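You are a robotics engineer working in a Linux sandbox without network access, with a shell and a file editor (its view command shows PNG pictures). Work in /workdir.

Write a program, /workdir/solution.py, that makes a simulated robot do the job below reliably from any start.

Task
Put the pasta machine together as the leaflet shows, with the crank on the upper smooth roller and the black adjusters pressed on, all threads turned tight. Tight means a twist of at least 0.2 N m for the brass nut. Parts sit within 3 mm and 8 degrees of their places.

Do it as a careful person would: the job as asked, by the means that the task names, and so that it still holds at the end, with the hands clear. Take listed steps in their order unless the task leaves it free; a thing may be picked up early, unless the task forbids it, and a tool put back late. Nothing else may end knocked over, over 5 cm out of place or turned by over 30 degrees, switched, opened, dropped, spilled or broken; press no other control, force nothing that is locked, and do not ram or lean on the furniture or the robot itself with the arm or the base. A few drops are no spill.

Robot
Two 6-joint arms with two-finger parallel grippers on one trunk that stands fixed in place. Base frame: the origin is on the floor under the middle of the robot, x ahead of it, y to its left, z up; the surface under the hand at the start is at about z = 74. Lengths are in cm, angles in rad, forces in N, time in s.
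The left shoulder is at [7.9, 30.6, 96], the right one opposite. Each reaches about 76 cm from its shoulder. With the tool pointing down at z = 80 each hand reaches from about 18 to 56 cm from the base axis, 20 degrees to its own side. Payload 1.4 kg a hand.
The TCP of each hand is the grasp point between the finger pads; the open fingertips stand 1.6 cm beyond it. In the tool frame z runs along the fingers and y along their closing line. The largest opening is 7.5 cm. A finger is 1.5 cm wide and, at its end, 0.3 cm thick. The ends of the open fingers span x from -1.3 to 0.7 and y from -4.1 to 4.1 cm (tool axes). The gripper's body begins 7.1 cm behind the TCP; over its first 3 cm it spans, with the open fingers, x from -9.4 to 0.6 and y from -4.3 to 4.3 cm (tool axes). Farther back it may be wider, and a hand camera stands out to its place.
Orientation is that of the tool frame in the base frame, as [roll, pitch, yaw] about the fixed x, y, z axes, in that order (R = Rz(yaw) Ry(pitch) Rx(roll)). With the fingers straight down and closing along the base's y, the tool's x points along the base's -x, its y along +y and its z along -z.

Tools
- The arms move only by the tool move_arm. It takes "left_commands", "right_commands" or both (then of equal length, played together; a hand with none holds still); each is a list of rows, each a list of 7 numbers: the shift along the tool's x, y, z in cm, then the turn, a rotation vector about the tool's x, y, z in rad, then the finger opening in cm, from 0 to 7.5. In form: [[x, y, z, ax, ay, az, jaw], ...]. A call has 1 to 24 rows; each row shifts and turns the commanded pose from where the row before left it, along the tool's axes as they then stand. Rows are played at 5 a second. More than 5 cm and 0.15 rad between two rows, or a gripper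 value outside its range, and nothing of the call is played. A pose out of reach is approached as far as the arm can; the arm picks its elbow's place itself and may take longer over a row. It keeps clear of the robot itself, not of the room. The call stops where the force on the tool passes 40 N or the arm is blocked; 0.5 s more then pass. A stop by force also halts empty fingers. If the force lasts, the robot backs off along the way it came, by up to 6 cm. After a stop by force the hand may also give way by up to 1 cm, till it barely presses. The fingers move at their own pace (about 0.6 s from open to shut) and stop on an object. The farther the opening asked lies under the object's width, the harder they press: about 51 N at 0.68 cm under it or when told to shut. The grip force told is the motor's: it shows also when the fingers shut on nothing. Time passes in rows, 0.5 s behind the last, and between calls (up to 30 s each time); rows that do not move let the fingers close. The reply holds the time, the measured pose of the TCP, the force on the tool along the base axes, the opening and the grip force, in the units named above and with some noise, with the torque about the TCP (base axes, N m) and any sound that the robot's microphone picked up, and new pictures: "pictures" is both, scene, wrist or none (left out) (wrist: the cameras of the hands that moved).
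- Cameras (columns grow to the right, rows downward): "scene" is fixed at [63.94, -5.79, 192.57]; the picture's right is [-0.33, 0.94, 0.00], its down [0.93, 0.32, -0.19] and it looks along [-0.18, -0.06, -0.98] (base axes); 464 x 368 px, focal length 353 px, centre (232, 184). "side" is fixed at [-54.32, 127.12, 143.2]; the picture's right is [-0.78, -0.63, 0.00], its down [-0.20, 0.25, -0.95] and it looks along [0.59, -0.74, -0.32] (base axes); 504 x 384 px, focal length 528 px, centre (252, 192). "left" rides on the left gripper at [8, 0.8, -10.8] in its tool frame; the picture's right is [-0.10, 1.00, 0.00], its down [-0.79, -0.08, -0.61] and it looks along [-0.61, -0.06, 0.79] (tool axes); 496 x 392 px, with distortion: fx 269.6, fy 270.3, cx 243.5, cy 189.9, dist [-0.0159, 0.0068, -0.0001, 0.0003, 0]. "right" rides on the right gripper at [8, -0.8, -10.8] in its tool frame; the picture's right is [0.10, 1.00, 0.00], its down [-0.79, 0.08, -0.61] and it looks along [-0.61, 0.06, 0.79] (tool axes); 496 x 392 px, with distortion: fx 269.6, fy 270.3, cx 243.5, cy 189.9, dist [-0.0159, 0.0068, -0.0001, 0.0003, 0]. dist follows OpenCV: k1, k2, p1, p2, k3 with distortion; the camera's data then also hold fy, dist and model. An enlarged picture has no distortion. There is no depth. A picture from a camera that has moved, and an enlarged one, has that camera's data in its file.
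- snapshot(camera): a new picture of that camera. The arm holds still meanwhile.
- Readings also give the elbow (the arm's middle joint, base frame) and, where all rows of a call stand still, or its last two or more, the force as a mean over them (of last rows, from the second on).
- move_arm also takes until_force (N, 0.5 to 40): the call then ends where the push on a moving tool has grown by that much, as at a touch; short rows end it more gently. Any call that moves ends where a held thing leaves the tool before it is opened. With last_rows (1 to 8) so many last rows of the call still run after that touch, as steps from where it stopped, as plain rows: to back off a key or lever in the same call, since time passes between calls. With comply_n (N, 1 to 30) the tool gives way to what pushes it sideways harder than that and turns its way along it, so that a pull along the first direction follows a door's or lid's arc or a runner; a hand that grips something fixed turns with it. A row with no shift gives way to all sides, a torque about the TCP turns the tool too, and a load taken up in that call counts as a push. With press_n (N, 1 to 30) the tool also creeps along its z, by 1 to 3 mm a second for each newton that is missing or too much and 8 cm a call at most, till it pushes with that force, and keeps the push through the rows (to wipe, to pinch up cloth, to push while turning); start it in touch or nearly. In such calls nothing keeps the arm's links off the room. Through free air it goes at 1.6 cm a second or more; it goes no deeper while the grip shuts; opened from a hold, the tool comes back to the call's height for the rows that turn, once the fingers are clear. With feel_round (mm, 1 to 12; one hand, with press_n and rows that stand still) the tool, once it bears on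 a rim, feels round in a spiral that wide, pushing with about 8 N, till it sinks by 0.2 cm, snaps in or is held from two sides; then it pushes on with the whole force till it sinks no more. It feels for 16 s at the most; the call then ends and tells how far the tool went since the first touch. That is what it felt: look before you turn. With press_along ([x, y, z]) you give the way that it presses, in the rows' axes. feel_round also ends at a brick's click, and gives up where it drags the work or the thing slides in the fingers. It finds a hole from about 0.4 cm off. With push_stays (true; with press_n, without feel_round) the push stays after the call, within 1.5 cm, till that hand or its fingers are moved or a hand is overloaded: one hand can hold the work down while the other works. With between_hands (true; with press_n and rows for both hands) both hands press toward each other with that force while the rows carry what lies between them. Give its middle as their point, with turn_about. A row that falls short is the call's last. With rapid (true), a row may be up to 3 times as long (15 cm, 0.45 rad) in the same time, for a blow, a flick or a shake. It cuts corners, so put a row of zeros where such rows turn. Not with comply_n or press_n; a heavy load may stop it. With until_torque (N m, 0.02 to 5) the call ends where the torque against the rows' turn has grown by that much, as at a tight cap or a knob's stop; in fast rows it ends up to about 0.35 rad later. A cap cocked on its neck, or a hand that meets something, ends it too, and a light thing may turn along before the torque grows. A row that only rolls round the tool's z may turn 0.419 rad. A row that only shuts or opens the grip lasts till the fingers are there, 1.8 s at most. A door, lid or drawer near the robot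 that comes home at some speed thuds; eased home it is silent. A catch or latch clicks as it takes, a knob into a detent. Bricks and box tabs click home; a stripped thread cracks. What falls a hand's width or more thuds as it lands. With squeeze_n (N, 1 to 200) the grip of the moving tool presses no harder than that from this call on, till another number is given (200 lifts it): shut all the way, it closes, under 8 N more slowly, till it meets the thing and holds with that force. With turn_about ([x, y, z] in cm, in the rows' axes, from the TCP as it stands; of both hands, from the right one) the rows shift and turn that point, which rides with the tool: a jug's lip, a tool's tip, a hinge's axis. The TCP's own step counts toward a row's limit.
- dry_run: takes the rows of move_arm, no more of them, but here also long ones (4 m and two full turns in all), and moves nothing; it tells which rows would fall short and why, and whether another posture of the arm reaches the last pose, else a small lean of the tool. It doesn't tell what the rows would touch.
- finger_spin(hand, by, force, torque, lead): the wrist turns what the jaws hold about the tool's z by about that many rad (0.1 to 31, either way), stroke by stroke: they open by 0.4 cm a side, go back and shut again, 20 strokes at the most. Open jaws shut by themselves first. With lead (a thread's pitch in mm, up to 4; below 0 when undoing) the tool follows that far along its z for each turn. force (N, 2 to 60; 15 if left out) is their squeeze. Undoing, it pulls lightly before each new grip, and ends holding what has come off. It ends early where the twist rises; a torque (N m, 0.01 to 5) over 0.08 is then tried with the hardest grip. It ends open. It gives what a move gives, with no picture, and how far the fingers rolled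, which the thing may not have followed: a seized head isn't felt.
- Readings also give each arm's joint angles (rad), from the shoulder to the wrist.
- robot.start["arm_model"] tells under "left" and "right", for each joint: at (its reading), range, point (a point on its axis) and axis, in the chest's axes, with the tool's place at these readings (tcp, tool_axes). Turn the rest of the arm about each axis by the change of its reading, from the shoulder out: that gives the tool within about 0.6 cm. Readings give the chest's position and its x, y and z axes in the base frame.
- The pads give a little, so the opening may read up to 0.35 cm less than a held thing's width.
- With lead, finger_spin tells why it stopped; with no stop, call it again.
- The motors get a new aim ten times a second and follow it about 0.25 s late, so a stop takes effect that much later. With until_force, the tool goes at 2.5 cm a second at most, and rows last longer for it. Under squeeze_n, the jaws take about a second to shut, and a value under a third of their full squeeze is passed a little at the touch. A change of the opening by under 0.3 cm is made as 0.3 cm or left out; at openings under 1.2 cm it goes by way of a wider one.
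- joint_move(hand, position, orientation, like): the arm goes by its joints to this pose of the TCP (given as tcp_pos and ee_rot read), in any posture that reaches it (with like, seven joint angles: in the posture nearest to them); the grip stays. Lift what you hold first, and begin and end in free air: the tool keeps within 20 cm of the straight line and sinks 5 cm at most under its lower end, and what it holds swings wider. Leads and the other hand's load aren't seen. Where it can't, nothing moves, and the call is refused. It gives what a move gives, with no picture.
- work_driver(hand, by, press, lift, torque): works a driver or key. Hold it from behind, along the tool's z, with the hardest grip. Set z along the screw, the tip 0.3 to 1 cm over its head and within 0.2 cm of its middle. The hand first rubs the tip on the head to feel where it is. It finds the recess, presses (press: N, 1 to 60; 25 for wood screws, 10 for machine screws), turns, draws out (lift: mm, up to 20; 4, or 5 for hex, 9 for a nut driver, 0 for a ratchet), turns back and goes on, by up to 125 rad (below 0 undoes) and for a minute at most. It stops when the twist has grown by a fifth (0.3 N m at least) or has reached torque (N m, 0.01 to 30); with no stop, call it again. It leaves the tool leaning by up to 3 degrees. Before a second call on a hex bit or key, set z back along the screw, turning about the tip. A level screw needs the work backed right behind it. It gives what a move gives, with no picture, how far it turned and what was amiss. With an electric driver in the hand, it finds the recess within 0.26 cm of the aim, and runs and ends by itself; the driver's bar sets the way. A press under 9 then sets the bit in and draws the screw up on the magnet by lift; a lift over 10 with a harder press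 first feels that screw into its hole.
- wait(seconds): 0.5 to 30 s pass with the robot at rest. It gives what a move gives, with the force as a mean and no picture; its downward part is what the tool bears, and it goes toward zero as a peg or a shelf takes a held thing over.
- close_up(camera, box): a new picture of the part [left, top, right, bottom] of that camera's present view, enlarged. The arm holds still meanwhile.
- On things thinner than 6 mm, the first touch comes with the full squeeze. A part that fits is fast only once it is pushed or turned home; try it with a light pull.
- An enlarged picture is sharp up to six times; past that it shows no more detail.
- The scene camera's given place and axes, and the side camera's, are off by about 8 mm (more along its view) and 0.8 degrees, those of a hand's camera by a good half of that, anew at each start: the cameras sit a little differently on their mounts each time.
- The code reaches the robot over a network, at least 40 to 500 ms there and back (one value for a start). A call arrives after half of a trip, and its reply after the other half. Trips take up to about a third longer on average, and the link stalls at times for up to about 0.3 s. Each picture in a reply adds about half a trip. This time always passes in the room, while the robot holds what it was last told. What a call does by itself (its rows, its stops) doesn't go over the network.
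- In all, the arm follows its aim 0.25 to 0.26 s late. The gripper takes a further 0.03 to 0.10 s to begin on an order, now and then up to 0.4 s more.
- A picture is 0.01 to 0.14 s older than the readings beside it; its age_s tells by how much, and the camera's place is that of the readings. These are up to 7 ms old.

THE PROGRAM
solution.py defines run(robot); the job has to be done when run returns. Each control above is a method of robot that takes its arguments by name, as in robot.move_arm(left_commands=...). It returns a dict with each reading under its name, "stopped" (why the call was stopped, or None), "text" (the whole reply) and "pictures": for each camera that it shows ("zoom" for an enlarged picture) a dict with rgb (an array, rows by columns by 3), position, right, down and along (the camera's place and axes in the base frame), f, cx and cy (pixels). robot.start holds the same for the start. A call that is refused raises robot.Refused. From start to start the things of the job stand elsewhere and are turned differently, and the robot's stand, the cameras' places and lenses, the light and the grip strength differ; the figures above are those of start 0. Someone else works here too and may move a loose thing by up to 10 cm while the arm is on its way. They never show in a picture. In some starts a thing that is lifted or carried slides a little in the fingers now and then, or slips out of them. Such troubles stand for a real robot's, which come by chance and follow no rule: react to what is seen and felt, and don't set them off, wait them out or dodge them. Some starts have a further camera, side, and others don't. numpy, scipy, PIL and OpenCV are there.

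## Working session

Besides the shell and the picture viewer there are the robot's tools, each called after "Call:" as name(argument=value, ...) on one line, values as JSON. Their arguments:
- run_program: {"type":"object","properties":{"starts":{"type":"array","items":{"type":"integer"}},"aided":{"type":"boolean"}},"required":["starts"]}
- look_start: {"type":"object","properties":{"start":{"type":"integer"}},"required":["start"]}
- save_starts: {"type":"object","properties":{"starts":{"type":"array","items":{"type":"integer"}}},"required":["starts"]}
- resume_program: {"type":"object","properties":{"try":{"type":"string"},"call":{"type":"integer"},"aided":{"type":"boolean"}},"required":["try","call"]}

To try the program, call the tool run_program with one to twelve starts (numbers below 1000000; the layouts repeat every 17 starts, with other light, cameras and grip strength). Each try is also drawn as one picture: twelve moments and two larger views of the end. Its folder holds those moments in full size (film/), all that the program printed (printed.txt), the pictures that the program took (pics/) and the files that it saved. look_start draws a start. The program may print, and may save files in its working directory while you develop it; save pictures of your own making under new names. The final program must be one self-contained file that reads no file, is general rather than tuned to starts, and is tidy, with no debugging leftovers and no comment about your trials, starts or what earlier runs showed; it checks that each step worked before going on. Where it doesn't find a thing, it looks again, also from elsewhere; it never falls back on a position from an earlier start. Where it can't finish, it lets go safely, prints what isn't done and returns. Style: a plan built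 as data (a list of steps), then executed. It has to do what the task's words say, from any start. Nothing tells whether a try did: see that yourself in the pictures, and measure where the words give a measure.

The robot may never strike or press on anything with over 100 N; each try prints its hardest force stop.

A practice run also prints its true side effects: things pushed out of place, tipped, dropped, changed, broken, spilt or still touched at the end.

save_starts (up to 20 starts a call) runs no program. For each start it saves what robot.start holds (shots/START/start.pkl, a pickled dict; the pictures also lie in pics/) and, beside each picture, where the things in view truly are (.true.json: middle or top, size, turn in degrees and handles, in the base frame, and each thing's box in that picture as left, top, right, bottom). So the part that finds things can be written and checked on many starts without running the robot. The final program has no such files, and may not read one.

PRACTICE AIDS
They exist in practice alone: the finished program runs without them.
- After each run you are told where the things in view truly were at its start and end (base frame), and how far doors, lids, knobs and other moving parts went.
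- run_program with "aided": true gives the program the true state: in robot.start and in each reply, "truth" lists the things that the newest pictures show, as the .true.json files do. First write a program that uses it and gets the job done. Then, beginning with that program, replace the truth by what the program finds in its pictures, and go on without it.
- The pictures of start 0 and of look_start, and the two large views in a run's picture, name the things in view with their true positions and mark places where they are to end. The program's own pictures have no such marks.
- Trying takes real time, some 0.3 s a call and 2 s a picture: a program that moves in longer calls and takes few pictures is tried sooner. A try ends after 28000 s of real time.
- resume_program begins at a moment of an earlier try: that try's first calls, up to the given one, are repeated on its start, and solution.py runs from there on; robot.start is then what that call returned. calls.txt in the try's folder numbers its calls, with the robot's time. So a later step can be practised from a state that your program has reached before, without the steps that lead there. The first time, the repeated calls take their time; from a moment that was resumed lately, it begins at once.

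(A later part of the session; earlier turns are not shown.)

Call:
run_program(starts=[106,107,108,109,110,111])

```text
start 106: the program ran to its end; ended at 1994 s after 1126 calls; force stops 0; side effects: none; picture: runs/054_start106/film.png
truly, at the start (base frame, cm): machine base middle [45.9, 8.5, 80.6], turned -90.0 degrees; smooth roller middle [38.0, 37.9, 76.6], turned -94.0 degrees; ribbed roller middle [63.4, 20.7, 75.3], turned -91.0 degrees; smooth roller middle [54.6, 40.0, 75.5], turned -113.0 degrees; ribbed roller middle [31.6, 38.3, 76.6], turned -94.0 degrees; slide block middle [45.7, 25.0, 75.0], turned -81.0 degrees; slide block middle [34.6, 16.6, 75.0], turned 17.0 degrees; side frame middle [61.1, -19.9, 79.9], turned -94.0 degrees; top bar middle [38.3, -37.2, 75.1], turned 103.0 degrees; slide block middle [25.4, 17.3, 75.0], turned 92.0 degrees; slide block middle [56.9, 19.3, 75.0], turned 120.0 degrees; side frame middle [60.6, -26.9, 79.9], turned -94.0 degrees; top bar middle [24.4, -30.5, 75.1], turned 2.0 degrees; gear guard middle [60.5, -3.7, 79.4], turned -130.0 degrees; crank handle middle [31.4, 6.2, 75.0], turned -107.0 degrees; brass nut middle [46.0, -14.6, 74.9], turned -11.0 degrees
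truly, at the end (base frame, cm): machine base middle [37.5, 7.7, 80.6], turned -92.0 degrees; smooth roller middle [41.0, 5.1, 79.5], turned -92.0 degrees; ribbed roller middle [34.0, 5.4, 82.1], turned -92.0 degrees; smooth roller middle [41.0, 5.4, 82.1], turned -92.0 degrees; ribbed roller middle [34.0, 5.3, 79.5], turned -92.0 degrees; slide block middle [40.8, -2.5, 83.6], turned -92.0 degrees; slide block middle [34.3, 14.3, 83.6], turned -92.0 degrees; side frame middle [37.3, -2.4, 80.3], turned -92.0 degrees; top bar middle [37.2, -2.4, 85.8], turned -92.0 degrees; slide block middle [33.8, -2.3, 83.6], turned 88.0 degrees; slide block middle [41.2, 14.2, 83.6], turned 88.0 degrees; side frame middle [37.8, 14.2, 80.3], turned -92.0 degrees; top bar middle [37.8, 14.2, 85.8], turned -92.0 degrees; gear guard middle [37.8, 17.2, 80.6], turned -92.0 degrees; crank handle middle [40.6, -7.1, 79.2], turned -92.0 degrees; brass nut middle [37.3, -2.4, 86.9], turned 15.0 degrees
fit the top bar at the crank end: the top bar slipped out of the fingers
tighten the brass nut at the crank end: the hand does not settle over the nut
the pasta machine is put together

start 107: the program ran to its end; ended at 1955 s after 1100 calls; force stops 0; side effects: none; picture: runs/054_start107/film.png
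truly, at the start (base frame, cm): machine base middle [51.3, -1.9, 80.6], turned -90.0 degrees; smooth roller middle [39.1, 23.7, 76.6], turned -94.0 degrees; ribbed roller middle [45.6, 23.3, 76.6], turned -94.0 degrees; smooth roller middle [56.6, 30.7, 75.3], turned 98.0 degrees; ribbed roller middle [32.6, 24.1, 76.6], turned -94.0 degrees; slide block middle [33.7, -17.5, 75.0], turned -127.0 degrees; slide block middle [53.1, -18.8, 75.0], turned 60.0 degrees; side frame middle [57.5, -27.8, 79.9], turned -80.0 degrees; top bar middle [40.4, -24.4, 76.3], turned 61.0 degrees; slide block middle [59.8, 14.3, 75.0], turned -68.0 degrees; slide block middle [65.5, 7.9, 75.0], turned -143.0 degrees; side frame middle [58.7, -34.7, 79.9], turned -80.0 degrees; top bar middle [37.9, -30.8, 76.3], turned -124.0 degrees; gear guard middle [63.5, -3.4, 79.4], turned 166.0 degrees; crank handle middle [37.2, -9.9, 75.0], turned -83.0 degrees; brass nut middle [39.5, 5.9, 74.9], turned -13.0 degrees
truly, at the end (base frame, cm): machine base middle [39.2, -2.0, 80.6], turned -89.0 degrees; smooth roller middle [42.8, -4.3, 79.5], turned -89.0 degrees; ribbed roller middle [35.9, -4.4, 82.1], turned -89.0 degrees; smooth roller middle [42.8, -4.1, 82.1], turned -89.0 degrees; ribbed roller middle [35.8, -4.2, 79.5], turned -89.0 degrees; slide block middle [36.0, -12.1, 83.6], turned 91.0 degrees; slide block middle [42.9, -12.0, 83.6], turned 91.0 degrees; side frame middle [39.2, 4.5, 80.3], turned -89.0 degrees; top bar middle [39.4, -12.1, 85.8], turned -90.0 degrees; slide block middle [35.7, 4.5, 83.6], turned -89.0 degrees; slide block middle [42.6, 4.6, 83.6], turned -89.0 degrees; side frame middle [39.4, -12.1, 80.3], turned -89.0 degrees; top bar middle [39.2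, 4.5, 85.8], turned -89.0 degrees; gear guard middle [39.1, 7.5, 80.6], turned -89.0 degrees; crank handle middle [43.0, -16.7, 79.2], turned -89.0 degrees; brass nut middle [39.1, 4.5, 86.9], turned -12.0 degrees
bring the base within reach: the brass nut slipped out of the fingers
bring the base within reach: the right arm finds no free way
fit the rear slide block at the crank end: the slide block is not where it was
the pasta machine is put together

start 108: the program ran to its end; ended at 2389 s after 1471 calls; force stops 0; side effects: none; picture: runs/054_start108/film.png
truly, at the start (base frame, cm): machine base middle [51.9, 10.6, 80.6], turned -89.0 degrees; smooth roller middle [37.7, 39.0, 76.6], turned -92.0 degrees; ribbed roller middle [44.2, 38.8, 76.6], turned -92.0 degrees; smooth roller middle [50.7, 38.6, 76.6], turned -92.0 degrees; ribbed roller middle [31.2, 39.2, 76.6], turned -92.0 degrees; slide block middle [34.8, 16.2, 75.0], turned 72.0 degrees; slide block middle [39.8, 12.7, 75.0], turned 12.0 degrees; side frame middle [60.0, -15.5, 79.9], turned -71.0 degrees; top bar middle [59.8, -11.2, 75.1], turned -67.0 degrees; slide block middle [62.8, 35.2, 75.0], turned -25.0 degrees; slide block middle [33.9, 8.6, 75.0], turned 105.0 degrees; side frame middle [62.3, -22.1, 79.9], turned -71.0 degrees; top bar middle [52.5, -36.4, 75.1], turned -175.0 degrees; gear guard middle [65.9, 6.8, 79.4], turned 29.0 degrees; crank handle middle [37.2, -6.6, 75.0], turned -87.0 degrees; brass nut middle [47.5, -24.4, 74.9], turned 162.0 degrees
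truly, at the end (base frame, cm): machine base middle [44.9, 6.8, 80.6], turned -101.0 degrees; smooth roller middle [48.0, 3.9, 79.5], turned -101.0 degrees; ribbed roller middle [41.0, 5.3, 79.5], turned -101.0 degrees; smooth roller middle [47.8, 3.8, 82.1], turned -101.0 degrees; ribbed roller middle [41.1, 5.1, 82.1], turned -101.0 degrees; slide block middle [49.6, 12.5, 83.6], turned 79.0 degrees; slide block middle [42.7, 13.8, 83.6], turned 79.0 degrees; side frame middle [43.0, -3.1, 80.3], turned -101.0 degrees; top bar middle [59.8, -11.2, 75.1], turned -67.0 degrees; slide block middle [38.4, -10.6, 75.0], turned -24.0 degrees; slide block middle [46.4, -3.8, 83.6], turned 78.0 degrees; side frame middle [46.2, 13.2, 80.3], turned -101.0 degrees; top bar middle [52.5, -36.4, 75.1], turned -175.0 degrees; gear guard middle [65.9, 6.8, 79.4], turned 29.0 degrees; crank handle middle [41.2, -41.8, 75.0], turned 119.0 degrees; brass nut middle [47.5, -24.4, 74.9], turned 162.0 degrees
fit the front slide block at the guard end: the fingers missed the slide block
fit the front slide block at the crank end: the slide block is not where it was
fit the front slide block at the crank end: no slide block is in sight
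fit the front slide block at the crank end: no slide block is in sight
fit the front slide block at the crank end: no slide block is in sight
fit the front slide block at the crank end: no slide block is in sight
fit the front slide block at the crank end: no slide block is in sight
fit the front slide block at the crank end: no slide block is in sight
fit the front slide block at the crank end: no slide block is in sight
not done: fit the front slide block at the crank end; fit the top bar at the guard end; fit the top bar at the

start 109: the program ran to its end; ended at 1638 s after 895 calls; force stops 0; side effects: none; picture: runs/054_start109/film.png
truly, at the start (base frame, cm): machine base middle [51.4, -0.6, 80.6], turned -91.0 degrees; smooth roller middle [39.2, 27.6, 76.6], turned -85.0 degrees; ribbed roller middle [62.8, 29.9, 75.3], turned 67.0 degrees; smooth roller middle [52.1, 28.7, 76.6], turned -85.0 degrees; ribbed roller middle [32.7, 27.1, 76.6], turned -85.0 degrees; slide block middle [37.8, 13.6, 75.0], turned 168.0 degrees; slide block middle [62.1, -13.2, 75.0], turned 137.0 degrees; side frame middle [54.7, -26.5, 79.9], turned -85.0 degrees; top bar middle [36.3, -29.3, 76.3], turned -102.0 degrees; slide block middle [63.1, -19.2, 75.0], turned -84.0 degrees; slide block middle [65.8, 7.1, 75.0], turned 147.0 degrees; side frame middle [55.3, -33.5, 79.9], turned -85.0 degrees; top bar middle [28.9, -38.3, 75.1], turned 24.0 degrees; gear guard middle [68.4, -0.7, 79.4], turned 59.0 degrees; crank handle middle [36.4, 1.4, 75.0], turned -84.0 degrees; brass nut middle [36.5, -12.7, 74.9], turned 16.0 degrees
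truly, at the end (base frame, cm): machine base middle [40.4, -1.7, 80.6], turned -88.0 degrees; smooth roller middle [44.0, -3.8, 82.1], turned -88.0 degrees; ribbed roller middle [37.0, -4.2, 82.1], turned -88.0 degrees; smooth roller middle [43.9, -3.9, 79.5], turned -88.0 degrees; ribbed roller middle [36.9, -4.2, 79.5], turned -88.0 degrees; slide block middle [36.7, 4.7, 83.6], turned -88.0 degrees; slide block middle [44.2, -11.6, 83.6], turned 92.0 degrees; side frame middle [40.7, -11.8, 80.3], turned -88.0 degrees; top bar middle [40.2, 4.8, 85.8], turned -88.0 degrees; slide block middle [43.7, 4.9, 83.6], turned -88.0 degrees; slide block middle [37.3, -11.9, 83.6], turned 92.0 degrees; side frame middle [40.2, 4.8, 80.3], turned -88.0 degrees; top bar middle [40.7, -11.8, 85.8], turned -88.0 degrees; gear guard middle [40.1, 7.8, 80.6], turned -88.0 degrees; crank handle middle [44.3, -16.3, 79.2], turned -88.0 degrees; brass nut middle [40.2, 4.8, 86.9], turned 43.0 degrees
the pasta machine is put together

start 110: the program ran to its end; ended at 1879 s after 951 calls; force stops 0; side effects: none; picture: runs/054_start110/film.png
truly, at the start (base frame, cm): machine base middle [45.5, 7.8, 80.6], turned -90.0 degrees; smooth roller middle [34.8, 37.3, 76.6], turned -90.0 degrees; ribbed roller middle [41.3, 37.3, 76.6], turned -90.0 degrees; smooth roller middle [54.6, 39.8, 75.3], turned 100.0 degrees; ribbed roller middle [28.3, 37.3, 76.6], turned -90.0 degrees; slide block middle [29.7, -1.3, 75.0], turned 21.0 degrees; slide block middle [24.1, 24.8, 75.0], turned 1.0 degrees; side frame middle [57.2, -17.9, 79.9], turned -77.0 degrees; top bar middle [31.1, -12.8, 76.3], turned -89.0 degrees; slide block middle [54.1, 23.0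, 75.0], turned 11.0 degrees; slide block middle [45.3, -10.7, 75.0], turned 152.0 degrees; side frame middle [58.8, -24.7, 79.9], turned -77.0 degrees; top bar middle [31.1, -18.8, 76.3], turned -89.0 degrees; gear guard middle [60.7, 6.8, 79.4], turned 23.0 degrees; crank handle middle [28.1, 14.2, 75.0], turned -86.0 degrees; brass nut middle [37.9, -28.2, 74.9], turned 164.0 degrees
truly, at the end (base frame, cm): machine base middle [41.5, 5.9, 80.6], turned -95.0 degrees; smooth roller middle [44.9, 3.5, 79.5], turned -95.0 degrees; ribbed roller middle [37.8, 4.0, 79.5], turned -95.0 degrees; smooth roller middle [44.9, 3.5, 82.1], turned -95.0 degrees; ribbed roller middle [37.9, 3.9, 82.1], turned -95.0 degrees; slide block middle [44.2, -4.4, 83.6], turned -95.0 degrees; slide block middle [45.6, 12.2, 83.6], turned 86.0 degrees; side frame middle [40.7, -4.1, 80.3], turned -95.0 degrees; top bar middle [42.1, 12.4, 85.8], turned -94.0 degrees; slide block middle [38.6, 12.7, 83.6], turned 85.0 degrees; slide block middle [37.2, -3.8, 83.6], turned 85.0 degrees; side frame middle [42.1, 12.4, 80.3], turned -95.0 degrees; top bar middle [40.7, -4.1, 85.8], turned -94.0 degrees; gear guard middle [42.3, 15.4, 80.6], turned -95.0 degrees; crank handle middle [44.0, -9.0, 79.2], turned -95.0 degrees; brass nut middle [42.1, 12.4, 86.9], turned -68.0 degrees
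tighten the brass nut at the crank end: the hand does not settle over the nut
the pasta machine is put together

start 111: the program ran to its end; ended at 2137 s after 1034 calls; force stops 0; side effects: none; picture: runs/054_start111/film.png
truly, at the start (base frame, cm): machine base middle [51.3, 11.0, 80.6], turned -91.0 degrees; smooth roller middle [39.2, 40.0, 76.6], turned -91.0 degrees; ribbed roller middle [45.7, 39.8, 76.6], turned -91.0 degrees; smooth roller middle [52.2, 39.7, 76.6], turned -91.0 degrees; ribbed roller middle [32.7, 40.1, 76.6], turned -91.0 degrees; slide block middle [72.0, 31.9, 75.0], turned -72.0 degrees; slide block middle [38.4, 17.1, 75.0], turned 123.0 degrees; side frame middle [64.9, -19.5, 79.9], turned -119.0 degrees; top bar middle [39.8, -24.9, 76.3], turned 100.0 degrees; slide block middle [33.7, 16.2, 75.0], turned 27.0 degrees; slide block middle [46.1, -9.4, 75.0], turned -63.0 degrees; side frame middle [61.5, -25.6, 79.9], turned -119.0 degrees; top bar middle [61.1, -10.1, 75.1], turned 92.0 degrees; gear guard middle [64.0, 2.9, 79.4], turned -165.0 degrees; crank handle middle [36.6, 2.4, 75.0], turned -110.0 degrees; brass nut middle [55.4, -39.5, 74.9], turned 56.0 degrees
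truly, at the end (base frame, cm): machine base middle [44.1, 3.9, 80.6], turned -93.0 degrees; smooth roller middle [47.5, 1.3, 79.5], turned -93.0 degrees; ribbed roller middle [40.4, 1.7, 79.5], turned -93.0 degrees; smooth roller middle [47.5, 1.5, 82.1], turned -93.0 degrees; ribbed roller middle [40.5, 1.7, 82.1], turned -93.0 degrees; slide block middle [47.1, -6.3, 83.6], turned -93.0 degrees; slide block middle [40.1, -6.0, 83.6], turned 87.0 degrees; side frame middle [44.4, 10.4, 80.3], turned -92.0 degrees; top bar middle [43.6, -6.2, 85.8], turned -93.0 degrees; slide block middle [47.9, 10.3, 83.6], turned 88.0 degrees; slide block middle [40.9, 10.5, 83.6], turned -92.0 degrees; side frame middle [43.6, -6.2, 80.3], turned -93.0 degrees; top bar middle [44.4, 10.4, 85.8], turned -92.0 degrees; gear guard middle [44.6, 13.4, 80.6], turned -93.0 degrees; crank handle middle [46.7, -11.0, 79.2], turned -93.0 degrees; brass nut middle [43.6, -6.2, 86.9], turned -74.0 degrees
fit the top bar at the guard end: the top bar slipped out of the fingers
the brass nut at the guard end has left the fingers
fit the brass nut at the guard end: the brass nut slipped out of the fingers
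fit the brass nut at the guard end: the brass nut at the guard end is not in its place
fit the brass nut at the guard end: the brass nut slipped out of the fingers
the pasta machine is put together
```

```bash
cd /workdir; grep -nE "TROUBLE|LOST|STEP|put |scan|survey" runs/054_start108/log.txt | cut -c1-170 | sed -n 1,90p
```

```text
1:c0 p0 t0 STEP find the parts
3:c17 p13 t9 survey gear guard [([65.8, 6.8, 79.4], 29, np.float64(0.87))]
4:c17 p13 t9 survey side frame [([62.2, -22.1, 79.7], 109, np.float64(0.9)), ([60.0, -15.5, 79.8], 109, np.float64(0.89))]
5:c17 p13 t9 survey ribbed roller [([44.3, 38.8, 76.2], -92, np.float64(0.86)), ([31.6, 39.4, 76.1], -91, np.float64(0.6))]
6:c17 p13 t9 survey smooth roller [([37.9, 39.2, 76.0], -92, np.float64(0.99)), ([50.9, 38.7, 75.9], -92, np.float64(0.95))]
7:c17 p13 t9 survey top bar [([52.3, -36.1, 75.6], -176, np.float64(0.9)), ([59.6, -11.0, 75.8], -67, np.float64(0.8))]
8:c17 p13 t9 survey crank [([37.2, -6.5, 75.0], -87, np.float64(0.8))]
9:c17 p13 t9 survey slide block [([34.8, 16.3, 75.0], 71, np.float64(0.89)), ([34.0, 8.6, 75.0], 102, np.float64(0.87)), ([39.8, 12.7, 75.0], 9, np.float64(0.86)), ([62.9
10:c17 p13 t9 survey brass nut [([46.2, -9.4, 75.0], 0, np.float64(0.89)), ([47.4, -24.4, 75.0], 0, np.float64(0.88))]
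11:c17 p13 t9 survey adjuster [([60.2, -37.8, 75.2], -80, np.float64(0.8)), ([42.2, -33.9, 75.2], 111, np.float64(0.77))]
12:c17 p13 t9 survey roller rack [([41.1, 39.5, 75.5], 88, np.float64(0.77))]
13:c17 p13 t9 survey frame rack [([61.4, -19.4, 74.8], 108, np.float64(0.65))]
14:c17 p13 t9 survey bar rack [([38.3, -20.4, 74.6], 90, np.float64(0.94))]
16:c17 p13 t9 STEP learn the errors of the arms
31:c47 p25 t100 STEP bring the base within reach
39:c60 p28 t130 put crank [0.01 0.01 0.  ]
45:c75 p31 t165 put slide block [ 0.1   0.05 -0.18]
53:c112 p46 t215 survey gear guard [([64.4, 6.7, 79.5], 29, np.float64(0.89))]
54:c112 p46 t215 survey side frame [([60.9, -22.2, 79.8], 109, np.float64(0.89)), ([58.7, -15.5, 79.8], 109, np.float64(0.89))]
55:c112 p46 t215 survey ribbed roller [([42.8, 38.7, 76.3], -92, np.float64(0.85)), ([29.8, 39.2, 76.2], -91, np.float64(0.79))]
56:c112 p46 t215 survey smooth roller [([36.4, 39.0, 76.1], -92, np.float64(0.98)), ([49.4, 38.6, 76.0], -92, np.float64(0.93))]
57:c112 p46 t215 survey top bar [([51.0, -36.2, 75.7], -175, np.float64(0.9)), ([58.2, -11.1, 75.9], -67, np.float64(0.75))]
58:c112 p46 t215 survey crank [([39.8, -41.8, 75.1], 119, np.float64(0.69))]
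59:c112 p46 t215 survey slide block [([33.4, 16.1, 75.0], 71, np.float64(0.89)), ([61.4, 35.0, 75.0], 155, np.float64(0.86)), ([32.6, 8.5, 75.0], 103, np.float64(0.86)), 
60:c112 p46 t215 survey brass nut [([44.8, -9.5, 75.0], 0, np.float64(0.9)), ([46.1, -24.5, 75.0], 0, np.float64(0.88))]
61:c112 p46 t215 survey adjuster [([58.9, -37.8, 75.2], -79, np.float64(0.8)), ([41.0, -34.0, 75.2], 112, np.float64(0.76))]
62:c112 p46 t215 survey roller rack [([39.6, 39.4, 75.6], 88, np.float64(0.73))]
63:c112 p46 t215 survey frame rack [([59.9, -18.8, 74.9], 113, np.float64(0.66))]
64:c112 p46 t215 survey bar rack [([37.0, -20.5, 74.7], 90, np.float64(0.92))]
77:c158 p65 t307 survey gear guard [([64.4, 6.7, 79.5], 29, np.float64(0.89))]
78:c158 p65 t307 survey side frame [([58.6, -15.5, 79.9], 109, np.float64(0.89)), ([60.9, -22.1, 79.8], 109, np.float64(0.89))]
79:c158 p65 t307 survey ribbed roller [([42.8, 38.7, 76.3], -92, np.float64(0.85)), ([29.8, 39.2, 76.3], -91, np.float64(0.81))]
80:c158 p65 t307 survey smooth roller [([36.4, 39.0, 76.1], -92, np.float64(0.98)), ([49.4, 38.6, 76.1], -92, np.float64(0.93))]
81:c158 p65 t307 survey top bar [([51.0, -36.1, 75.8], -175, np.float64(0.9)), ([58.2, -11.1, 76.0], -67, np.float64(0.75))]
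82:c158 p65 t307 survey crank [([39.8, -41.8, 75.1], 119, np.float64(0.7))]
83:c158 p65 t307 survey slide block [([33.4, 16.2, 75.1], 71, np.float64(0.89)), ([32.6, 8.5, 75.1], 102, np.float64(0.86)), ([61.4, 35.0, 75.1], 155, np.float64(0.86)), 
84:c158 p65 t307 survey brass nut [([44.8, -9.5, 75.1], 0, np.float64(0.9)), ([46.1, -24.4, 75.1], 0, np.float64(0.88))]
85:c158 p65 t307 survey adjuster [([58.8, -37.8, 75.3], -79, np.float64(0.8)), ([40.9, -33.9, 75.3], 112, np.float64(0.77))]
86:c158 p65 t307 survey roller rack [([39.6, 39.4, 75.6], 88, np.float64(0.71))]
87:c158 p65 t307 survey frame rack [([59.8, -19.4, 74.9], 109, np.float64(0.61))]
88:c158 p65 t307 survey bar rack [([36.9, -20.4, 74.7], 90, np.float64(0.93))]
94:c169 p69 t352 STEP gather the far parts
96:c169 p69 t352 STEP fit the side frame at the crank end
117:c193 p74 t405 STEP fit the side frame at the guard end
123:c207 p77 t432 put side frame [-0.64 -0.3  -0.18]
140:c233 p81 t487 STEP fit the lower smooth roller
155:c254 p85 t529 STEP fit the lower ribbed roller
169:c271 p89 t566 STEP fit the upper smooth roller
183:c290 p93 t605 STEP fit the upper ribbed roller
198:c308 p97 t642 STEP fit the rear slide block at the guard end
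224:c333 p103 t691 STEP fit the rear slide block at the crank end
237:c353 p107 t731 STEP fit the front slide block at the guard end
241:c367 p108 t760 TROUBLE the fingers missed the slide block 
243:c383 p121 t770 survey gear guard [([64.4, 6.7, 79.6], 29, np.float64(0.85))]
244:c383 p121 t770 survey side frame []
245:c383 p121 t770 survey ribbed roller []
246:c383 p121 t770 survey smooth roller []
247:c383 p121 t770 survey top bar [([51.0, -36.2, 75.8], -175, np.float64(0.89)), ([58.2, -11.1, 76.1], 113, np.float64(0.79))]
248:c383 p121 t770 survey crank [([39.8, -41.9, 75.2], 119, np.float64(0.7))]
249:c383 p121 t770 survey slide block [([57.4, 43.1, 75.1], 89, np.float64(0.84)), ([62.9, 37.8, 75.1], 133, np.float64(0.48))]
250:c383 p121 t770 survey brass nut [([44.8, -9.6, 75.1], 0, np.float64(0.9)), ([46.1, -24.5, 75.1], 0, np.float64(0.88))]
251:c383 p121 t770 survey adjuster [([58.9, -37.9, 75.3], -79, np.float64(0.8)), ([40.9, -34.0, 75.3], 111, np.float64(0.76))]
252:c383 p121 t770 survey roller rack [([39.7, 39.3, 75.7], 88, np.float64(0.65))]
253:c383 p121 t770 survey frame rack [([59.2, -18.6, 75.0], 19, np.float64(0.73))]
254:c383 p121 t770 survey bar rack [([37.0, -20.5, 74.8], 90, np.float64(0.93))]
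256:c398 p134 t783 survey gear guard [([64.4, 6.7, 79.6], 29, np.float64(0.85))]
257:c398 p134 t783 survey side frame []
258:c398 p134 t783 survey ribbed roller []
259:c398 p134 t783 survey smooth roller []
260:c398 p134 t783 survey top bar [([51.0, -36.2, 75.8], -175, np.float64(0.89)), ([58.2, -11.1, 76.1], 113, np.float64(0.78))]
261:c398 p134 t783 survey crank [([39.8, -41.9, 75.2], 119, np.float64(0.69))]
262:c398 p134 t783 survey slide block [([57.4, 43.1, 75.1], 89, np.float64(0.83)), ([62.9, 37.8, 75.1], 133, np.float64(0.5))]
263:c398 p134 t783 survey brass nut [([44.8, -9.6, 75.1], 0, np.float64(0.9)), ([46.1, -24.5, 75.1], 0, np.float64(0.88))]
264:c398 p134 t783 survey adjuster [([58.9, -37.9, 75.3], -80, np.float64(0.8)), ([41.0, -34.0, 75.3], 111, np.float64(0.77))]
265:c398 p134 t783 survey roller rack [([39.7, 39.3, 75.7], 88, np.float64(0.65))]
266:c398 p134 t783 survey frame rack [([59.2, -18.6, 75.0], 19, np.float64(0.72))]
267:c398 p134 t783 survey bar rack [([37.0, -20.5, 74.8], 90, np.float64(0.93))]
269:c413 p147 t795 survey gear guard [([64.4, 6.7, 79.6], 29, np.float64(0.84))]
270:c413 p147 t795 survey side frame []
271:c413 p147 t795 survey ribbed roller []
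272:c413 p147 t795 survey smooth roller []
273:c413 p147 t795 survey top bar [([51.0, -36.2, 75.8], -175, np.float64(0.89)), ([58.2, -11.1, 76.1], 113, np.float64(0.8))]
274:c413 p147 t795 survey crank [([39.8, -41.9, 75.2], 119, np.float64(0.69))]
275:c413 p147 t795 survey slide block [([57.4, 43.1, 75.1], 89, np.float64(0.83)), ([62.9, 37.8, 75.1], 133, np.float64(0.5))]
276:c413 p147 t795 survey brass nut [([44.8, -9.6, 75.1], 0, np.float64(0.9)), ([46.1, -24.5, 75.1], 0, np.float64(0.88))]
277:c413 p147 t795 survey adjuster [([58.9, -37.9, 75.3], -80, np.float64(0.8)), ([41.0, -34.1, 75.3], 111, np.float64(0.74))]
278:c413 p147 t795 survey roller rack [([39.7, 39.3, 75.7], 88, np.float64(0.65))]
279:c413 p147 t795 survey frame rack [([59.2, -18.6, 75.0], 19, np.float64(0.74))]
280:c413 p147 t795 survey bar rack [([37.0, -20.5, 74.8], 90, np.float64(0.93))]
281:c413 p147 t795 STEP fit the front slide block at the guard end
```

```bash
cd /workdir; cat src/j_world.py
```

```text
# ---------------------------------------------------------------- what is where

class Thing:
    """A part or rack: loose on the table, in a hand, or seated at a pose in the machine's frame (proven once seen there)."""

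    def __init__(self, sighting):
        self.kind, self.shape = sighting.kind, sighting.kind.shape
        self.T, self.cov, self.score, self.lead = sighting.T, sighting.cov, sighting.score, sighting.lead
        self.seat, self.proven, self.snapped, self.fell = None, False, False, False
        self.sighted_at, self.shifts, self.examined, self.pin = sighting.centre, 0, False, np.zeros(4)

    @property
    def centre(self):
        return apply(self.T, self.shape.centre)


STAND = Shape().block((-20, 14.5), (-42, 42), (0, 90)).block((-20, 17.6), (-42, 42), (0, 87.5)).finish()


class World:
    """The robot's picture of the table, and the looks that keep it true."""

    def __init__(self, robot):
        self.robot = robot
        self.calibration = Calibration(74.0)
        self.arms = {hand: Arm(robot, hand, self.calibration) for hand in HANDS}
        self.arms["left"].partner, self.arms["right"].partner = self.arms["right"], self.arms["left"]
        self.lens = robot.start["pictures"]["scene"]
        self.things, self.fixtures, self.outline = [], [(STAND, np.eye(4))], None
        self.has_machine, self.berth = False, None
        self.filled, self.refuted, self.letdowns = {}, [], []
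        self.fallen, self.drops, self.orderly = set(), {}, None

    @property
    def machine(self):
        return self.calibration.machine

    @property
    def level(self):
        return self.calibration.level

    def loose(self, kind=None):
        held = [arm.held for arm in self.arms.values()]
        return [t for t in self.things if t.seat is None and t not in held and kind in (None, t.kind)]

    def built(self, but=()):
        seated = [(t.shape, self.machine @ t.seat) for t in self.things if t.seat is not None and t not in but]
        return [(BASE.shape, self.machine)] * self.has_machine + seated

    def placed(self, but=()):
        """Shapes and poses of all that stands on the table."""
        return self.built(but) + [(t.shape, t.T) for t in self.loose() if t not in but]

    def obstacles(self, but=(), more=()):
        return Solids(self.placed(but) + self.fixtures + list(more))

    def inland(self, points):
        """How far points lie inside the table's outline."""
        return np.array([cv2.pointPolygonTest(self.outline, p[:2].tolist(), True) for p in np.reshape(points, (-1, 3))])

    @property
    def sides(self):
        """The least and the greatest y for the arms: a wall may stand just beyond either end of the table."""
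        return (-56.0, 56.0) if self.outline is None else (self.outline[:, 1].min() - 1.5, self.outline[:, 1].max() + 1.5)

    def on_table(self, point):
        return self.inland(point)[0] > -2

    def unfound(self):
        """The kinds of parts of which too few have been seen for sure."""
        is_sure = lambda t: t.score > 0.6 or t not in self.loose()
        return [kind for kind, count in KIT.items() if kind.grips and sum(t.kind is kind and is_sure(t) for t in self.things) < count]

    def reserved(self):
        """Patches of the table that stay free for the machine and for the hands at its ends."""
        patch = np.array([(x, y, 0) for x in (-16, 21) for y in (-9, 9)])
        place = apply(self.machine if self.berth is None else self.berth, patch)
        return [np.vstack([apply(self.machine, patch), place, place + (12, 0, 0)])]

    def forget(self, thing):
        """Strikes out a thing that is not where it was believed to be."""
        self.things.remove(thing)
        if thing.seat is not None:
            self.fallen.add(thing.kind)
        self.filled = {seat: part for seat, part in self.filled.items() if part is not thing}

    # -- pictures

    def expected_view(self, arm=None):
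        """A camera's present view, without taking a picture."""
        if arm is None:
            return View(self.lens, self.calibration.scene(camera_pose(self.lens)))
        return View(dict(arm.lens, dist=0), arm.camera)

    def sees_machine(self, arm, tool, held, T, opening):
        """Whether the hand's camera would make out the machine past the fingers and a held shape at T."""
        view = self.expected_view(arm)
        view.T = tool @ arm.mount
        blockers = Solids(self.built() + [(held, T), (hand_shape(opening), tool)])
        return sum(len(view.visible(shape, P, blockers, 250)) for shape, P in self.built() if shape in LANDMARKS) > 150

    def shows_machine(self, arm, tools):
        """For each tool pose, whether the hand's camera has a good part of the base, a frame or a bar in its picture."""
        view, cameras, shares = self.expected_view(arm), tools @ arm.mount, [np.zeros(len(tools))]
        for shape, T in self.built():
            if shape in LANDMARKS:
                local = (apply(T, shape.spots) - cameras[:, None, :3, 3]) @ cameras[:, :3, :3]
                shares.append((np.abs(local[..., :2]) * view.f < local[..., 2:] * view.size / 2).all(2).mean(1))
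        return np.max(shares, 0) > 0.45

    def close_up(self, arm, points, border=0.0):
        """An enlarged picture, by a hand's camera or else the scene's, that shows these points."""
        whole = self.expected_view(arm)
        points = np.reshape(points, (-1, 3))
        pixels, pad = whole.project(points), border * whole.scale(points.mean(0))
        low, high = np.clip(pixels.min(0) - pad, 0, whole.size), np.clip(pixels.max(0) + pad, 0, whole.size)
        half = whole.size / 2 * np.clip(((high - low) / whole.size).max(), 1 / 6, 1)
        middle = np.clip((low + high) / 2, half, whole.size - half)
        box = np.round(np.concatenate([middle - half, middle + half])).astype(int).tolist()
        reply = self.robot.close_up(camera=arm.hand if arm else "scene", box=box)
        if arm and arm.hand + "_tcp_pos" in reply:
            arm.note(reply)
        return View(reply["pictures"]["zoom"], self.expected_view(arm).T)

    def arm_mask(self, view, poses):
        mask = np.zeros(view.size[::-1], np.uint8)
        for arm, T in poses:
            centres, radii = arm.balls(T, arm.width)
            for centre, radius in zip(centres[0], radii):
                if (centre - view.T[:3, 3]) @ view.T[:3, 2] > 3:
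                    cv2.circle(mask, view.project(centre).astype(int).tolist(), int((radius + 1.2) * view.scale(centre)), 1, -1)
        return mask > 0

    def work_area(self, view, far=82):
        mask = np.zeros(view.size[::-1], np.uint8)
        corners = [(x, y, self.level) for x, y in ((16, -67), (far, -67), (far, 67), (16, 67))]
        return cv2.fillConvexPoly(mask, view.project(corners).astype(np.int32), 1) > 0

    def overview(self):
        """The work area from the scene camera, put together from enlarged tiles."""
        whole = self.robot.snapshot(camera="scene")["pictures"]["scene"]
        view = self.expected_view()
        tile = (view.size * min(1.0, view.scale(np.array([50, 0, self.level])) / 11)).astype(int)
        y, x = np.nonzero(self.work_area(view))
        cover = lambda v, n, limit: np.linspace(v.min(), max(v.min(), v.max() - n), math.ceil((np.ptp(v) + 1) / (n - 2))).clip(0, limit - n).astype(int)
        tiles = [self.robot.close_up(camera="scene", box=[int(v) for v in (left, top, left + tile[0], top + tile[1])])["pictures"]["zoom"]
                 for top in cover(y, tile[1], view.size[1]) for left in cover(x[(y >= top) & (y < top + tile[1])], tile[0], view.size[0])]
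        return add_paints(View(stitch(whole, tiles), view.T), self.level)

    def table_top(self, view):
        """Marks the pixels of the table that neither the arms nor the leaflet cover; notes the table's outline and the leaflet."""
        scale = view.scale(np.array([50, 0, self.level])) / 4
        small = lambda image: cv2.resize(image.astype(np.uint8), None, fx=0.25, fy=0.25, interpolation=cv2.INTER_AREA)
        disc = lambda cm: cv2.getStructuringElement(cv2.MORPH_ELLIPSE, (2 * round(cm * scale / 2) + 1,) * 2)
        hull = lambda mask: cv2.convexHull(np.argwhere(mask)[:, ::-1] * 4 + 2)
        filled = lambda corners: cv2.fillConvexPoly(np.zeros(view.size[::-1], np.uint8), corners, 1)
        arms = self.arm_mask(view, [(arm, arm.tool) for arm in self.arms.values()])
        labels, _ = ndimage.label(cv2.erode(small(view.paints[TABLE]), disc(1)) > 200)
        sizes = np.bincount(labels.ravel())[1:]
        corners = hull(np.isin(labels, 1 + np.flatnonzero(sizes > 0.01 * sizes.max())))
        top, around = (cv2.dilate(filled(corners), np.ones((int(cm * 8 * scale),) * 2)) > 0 for cm in (0.4, 1.75))
        paper = cv2.morphologyEx(small(view.paints[STEEL] * (around & ~arms)), cv2.MORPH_OPEN, disc(0.5)) > 128
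        paper = ndimage.binary_fill_holes(cv2.morphologyEx(paper.astype(np.uint8), cv2.MORPH_CLOSE, disc(1)))
        labels, count = ndimage.label(cv2.morphologyEx(paper.astype(np.uint8), cv2.MORPH_OPEN, disc(5)))
        beyond = ~small(self.work_area(view, 78)).astype(bool) | (ndimage.binary_erosion(np.ones_like(paper), iterations=3) == 0)
        sheet = np.isin(labels, [k for k in range(1, count + 1) if beyond[labels == k].any()])
        if self.outline is None:
            self.outline = view.on_level(corners[:, 0], self.level)[:, :2].astype(np.float32)
        if sheet.any():
            top &= cv2.dilate(filled(hull(sheet)), np.ones((int(4 * scale),) * 2)) == 0
            self.fixtures[1:] = [leaflet_at(view.on_level(hull(sheet)[:, 0], self.level))]
        return top & ~arms & self.work_area(view)

    def survey(self):
        """Looks over the whole table for the machine and for all loose things."""
        view = self.overview()
        record_view(view)
        allowed = self.table_top(view)
        if not (self.has_machine and self.sight_machine(None, view)):
            self.find_machine(view, allowed)
        if self.fallen and self.orderly is not None:
            view.changed = changes(view, self.orderly)
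        known, others = self.loose(), self.built()
        self.things = [t for t in self.things if t not in known]
        others += [(arm.held.shape, arm.tool @ arm.grasp) for arm in self.arms.values() if arm.held]
        erase(view, others)
        for kind, count in KIT.items():
            count -= sum(t.kind is kind for t in self.things)
            beneath = self.built() + [(t.shape, t.T) for t in known if t.kind is not kind]
            things = self.look_for(view, kind, count, others, allowed, beneath) if count else []
            for thing in [t for t in known if t.kind is kind]:
                anew = next((t for t in things if np.linalg.norm(t.centre - thing.centre) < 2), None)
                if anew is None:
                    thing.score = min(thing.score, 0.45 if view.marks(allowed, thing.centre) else 0.61)
                    things.append(thing)
                elif thing.score > 0.6 and not thing.fell:
                    anew.fell = False
                    if kind.rest_of(anew.T) is not kind.rest_of(thing.T) and np.linalg.norm(anew.centre - thing.centre) < 0.8:
                        things[things.index(anew)] = thing
            things = sorted(things, key=lambda t: -t.score)[:count]
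            trace("survey", kind.name, [(t.centre.round(1).tolist(), round(heading(t.T) / DEG), round(t.score, 2)) for t in things])
            self.things += things
            others += [(t.shape, t.T) for t in things]
            erase(view, [(t.shape, t.T) for t in things if t.score > 0.6])
        if self.orderly is None or not (self.unfound() or any(t.fell for t in self.loose())):
            self.orderly = likeness(view)

    def look_for(self, view, kind, count, others, allowed, beneath):
        """Things of a kind in a picture: first as they usually lie, then in every way that they can, fallen ones on other things too."""
        found = []
        for every_rest in (False, True)[:len(kind.rests) + (kind in self.fallen)]:
            if sum(s.score > 0.6 for s in found) < count or kind in self.fallen:
                relief = Relief(self.level, beneath * (every_rest and kind in self.fallen))
                more = search(view, kind, relief, others, count + 1, allowed, self.on_table, every_rest)
                more = [s for s in more if s.score > 0.6 or kind in self.fallen or not (every_rest and kind.rest_of(s.T).fee)]
                found = sorted(found + more, key=lambda s: -s.score)
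        things = []
        for sighting in found:
            near = lambda centre: np.linalg.norm(sighting.centre - centre) < 1.5
            if not any(near(t.centre) for t in things) and (sighting.score > 0.7 or not any(near(c) for k, c in self.refuted if k is kind)):
                things.append(Thing(sighting))
                things[-1].cov = sighting.cov + kind.rest_of(sighting.T).spread(sighting.T, 0.35, 1.0)
                things[-1].fell = kind in self.fallen
        return things

    def screens(self, arm):
        """The fingers and the leaflet, which hide things from a hand's camera."""
        return [(hand_shape(arm.width), arm.tool)] + self.fixtures[1:]

    def scan(self, arm, kind, point):
        """Looks for a part round a point with a hand's camera; tells whether one was found."""
        corners = point + np.array([(-12, -12, 0), (12, -12, 0), (12, 12, 0), (-12, 12, 0)])
        view = add_paints(self.close_up(arm, corners), self.level, white=0.1)
        if self.shows_machine(arm, arm.tool[None])[0]:
            self.sight_machine(arm, view)
        doubtful, screens = self.loose(kind), self.screens(arm)
        others, view.changed = self.placed(doubtful), np.True_
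        erase(view, others)
        allowed = view.mask([(Shape().block(*zip(corners.min(0), corners.max(0) + (0, 0, 1))).finish(), np.eye(4))]) & ~view.mask(screens)
        found = self.look_for(view, kind, 1, others + screens, allowed, others)
        found = [t for t in found if t.score > 0.62 and view.inside(view.project(t.centre[None]), 10)[0]][:1]
        trace("scan", kind.name, point, [(t.centre, t.score) for t in found])
        snap("scan", view, [Body(t.shape, t.T) for t in found])
        if found:
            self.things = [t for t in self.things if t not in doubtful] + found
        return bool(found)

    def find_machine(self, view, allowed):
        found = search(view, BASE, Relief(self.level), [], 1, allowed, self.on_table)
        if not found:
            raise Trouble("the machine's base is not in sight")
        self.calibration.machine = pose((*found[0].T[:2, 3], self.level), rot(EZ * heading(found[0].T)))
        self.calibration.loosen(3, 6)
        self.has_machine = True
        self.sight_machine(None, view)

    def riders(self, arm, camera):
        """The hand and what it holds, as bodies that ride with its camera."""
        bodies = [Body(hand_shape(arm.width), inv(arm.mount), camera, matched=False)]
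        return bodies + ([Body(arm.held.shape, arm.hold, camera, matched=False)] if arm.held else [])

    def fit_machine(self, arm, view, calibration):
        """Fits the machine into a picture and corrects a calibration by it; gives the support, or 0 if it is not seen well."""
        view.T = self.expected_view(arm).T
        rows = calibration.hand_rows(arm.hand, arm.kin, arm.q, arm.torque, view.T) if arm else calibration.scene_rows(view.T)
        camera = Unknown(view.T, calibration.expect(rows))
        doubtful = [t for t in self.things if t.seat is not None and not t.proven]
        marks = [Body(shape, T, matched=shape in LANDMARKS) for shape, T in self.built(doubtful)]
        hiding = [Body(t.shape, t.T, matched=False) for t in self.loose() if t.shape.radius > 6]
        hiding += [Body(t.shape, self.machine @ t.seat, matched=False) for t in doubtful]
        hiding += self.riders(arm, camera) if arm else [Body(s, T, matched=False) for hand in self.arms.values() for s, T in hand.solids()]
        support, seen = align(view, camera, marks, hiding)
        strain = camera.strain
        trace("sight", arm and arm.hand, "support %.2f seen %d strain %.1f" % (support, seen, strain), camera.offset[:3], camera.offset[3:] / DEG)
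        record("sight", arm and (arm.hand, arm.read, arm.torque), inv(self.machine) @ camera.T, camera.cov, support)
        snap("machine", view, marks + hiding)
        calibration.absorb(rows, camera)
        return support * (seen > 80 and support > (0.48 if strain < 12 else 0.6) and strain < 80), seen

    def sight_machine(self, arm, view):
        """Corrects the calibration by a picture of the machine, more freely if that fits far better; tells whether it was seen."""
        if arm:
            self.calibration.move_on(arm.hand, arm.q)
        better = copy.deepcopy(self.calibration)
        support, seen = self.fit_machine(arm, view, better)
        if support < 0.76:
            freer = copy.deepcopy(self.calibration)
            if arm:
                freer.unsettle(arm.hand)
            else:
                freer.loosen(2.5, 7)
            other, _ = self.fit_machine(arm, view, freer)
            if other > support + 0.04 + 12 / max(seen, 1) * bool(support):
                better, support = freer, other
        if support:
            before = self.expected_view().T
            self.calibration.adopt(better)
            for thing in self.loose() if arm else ():
                thing.T = self.expected_view().T @ inv(before) @ thing.T
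        view.T = self.expected_view(arm).T
        return bool(support)

    def sight_thing(self, arm, thing):
        """Fits a loose thing afresh into a hand's picture; tells whether it is still about where it was."""
        kind, shape = thing.kind, thing.shape
        relief = Relief(self.level, self.placed([thing]) * thing.fell)
        level = float(np.median(relief.under(shape, thing.T)[1]))
        view = add_paints(self.close_up(arm, apply(thing.T, shape.corners), 3.0), self.level, white=0.1)
        others = self.placed([thing]) + [(hand_shape(arm.width), arm.tool)]
        if thing.score > 0.6 and Solids(others).hidden(view.T[:3, 3], apply(thing.T, shape.spots)).mean() > 0.8:
            return True
        cov = thing.cov + spread((0.35, 0.35, 0.2), (0.4, 0.4, 3.0)) + spread(0.2, (3, 3, 0)) * thing.fell
        sunk = lambda s: relief.sunk(shape, s.T)
        former_lead = lambda s: thing.lead * (s.T[:3, 0] @ thing.T[:3, 0])
        rating = lambda s: s.score * (0.6 + 0.4 * s.paint) - 0.2 * sunk(s) + 0.25 * former_lead(s)
        best, rivals = judge(view, kind, thing.T, cov, others, True), []
        if kind.rest_of(thing.T).turns > 4:
            best = max(best, judge(view, kind, reversed_pose(best.T, best.centre), cov, others, True), key=rating)
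        if best.score < kind.sure or thing.fell:
            for rest in enumerate(kind.rests):
                rivals += [judge_resting(view, kind, T, relief, others, 1.0, 6.0, spread(0.2, 0.4), True)
                           for _, _, T in sweep(view, kind, [rest], thing.centre, level, 2.5)[:2 + (len(kind.rests) == 1)]]
        rivals = [s for s in rivals if not view.grazes(thing.centre) or np.linalg.norm(s.centre - thing.centre) < 2.5]
        trace("rivals", [(round(rating(s), 2), round(s.paint, 2), round(sunk(s), 2), kind.rests.index(kind.rest_of(s.T))) for s in [best] + rivals])
        rival = max(rivals, key=rating, default=best)
        best = rival if rating(rival) > rating(best) + (0.02 if thing.fell else 0.1) else best
        if sunk(best):
            ray = best.centre - view.T[:3, 3]
            best = judge(view, kind, moved(best.T, ray / ray[2] * (sunk(best) + 0.3)), spread((0.4, 0.4, 0.08), (0.4, 0.4, 3.0)), others, True)
        trace("thing", kind.name, "score %.2f" % best.score, best.centre - thing.centre, "turn %.1f" % (gap(kind.twin_nearest(best.T, thing.T), thing.T)[1] / DEG), best.centre)
        snap(kind.name, view, [Body(shape, best.T)] + [Body(s, T, matched=False) for s, T in others])
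        if best.score < kind.sure - 0.15 * (np.linalg.norm(best.centre - thing.centre) < (3.5 if thing.score > 0.6 else 1.5)):
            return False
        thing.lead = former_lead(best) + best.lead
        thing.T = self.flip_to_pin(view, thing, best.T, others) if kind is BAR else best.T
        thing.cov, thing.score = best.cov, max(thing.score, best.score)
        return True

    def flip_to_pin(self, view, bar, T, others):
        """The flip of a bar's fitted pose that all looks for its pin so far speak for."""
        poses = T @ FLIPS
        former = int(np.argmin([gap(P, bar.T)[1] for P in poses]))
        votes = bar.pin[np.arange(4) ^ former] * (gap(poses[former], bar.T)[1] < 0.7) + pin_evidence(view, T, others) + (0.04, 0, 0, 0)
        for k, P in enumerate(poses):
            votes[k] -= max(0.0, self.level - 0.45 - apply(P, PIN.corners)[:, 2].min()) + 0.3 * (P[2, 2] < -0.7 and BAR not in self.fallen)
        bar.pin = votes[np.arange(4) ^ votes.argmax()]
        trace("pin", votes)
        return poses[votes.argmax()]

    def sight_held(self, arm, view, poses, cov, pivot):
        """Fits the held thing into its hand's picture, starting from likely poses; gives the best fit."""
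        shape = arm.held.shape
        part = view.crop(apply(poses[0], shape.centre), 1.6 * shape.radius + 1.5, 45.0)
        others = [(hand_shape(arm.width), arm.tool)] + self.built()
        best = max((locate(part, shape, T, cov, pivot, others) for T in poses), key=lambda body: body.support)
        trace("held", arm.held.kind.name, "support %.2f seen %d" % (best.support, best.seen), arm.tool[:3, :3].T @ best.where.offset[:3], arm.tool[:3, :3].T @ best.where.offset[3:] / DEG, "width", arm.width)
        snap("held", part, [best] + [Body(s, T, matched=False) for s, T in others])
        return best


LANDMARKS = (BASE.shape, FRAME.shape, BAR.shape)


def leaflet_at(outline):
    """The leaflet as a board that leans back from the near edge of its outline on the table's plane."""
    sides = [(a, b) for a, b in zip(outline, np.roll(outline, -1, 0)) if abs(b[1] - a[1]) > 2 * abs(b[0] - a[0])]
    weigh = lambda side: abs(side[1][1] - side[0][1]) * (max(side[0][0], side[1][0]) < outline[:, 0].min() + 10)
    a, b = sorted(max(sides, key=weigh), key=lambda p: p[1]) if sides else (outline[0], outline[0] + EY)
    T = pose(a, rot(EZ * math.atan2(a[0] - b[0], b[1] - a[1])))
    local = apply(inv(T), outline)
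    near = local[local[:, 0] < 2.5]
    board = Shape().block((0, 6), (near[:, 1].min() - 1, near[:, 1].max() + 1), (-3, 32)).finish()
    return board, T @ shift(local[:, 0].min() - 0.3) @ turn(EY, 20 * DEG)
```

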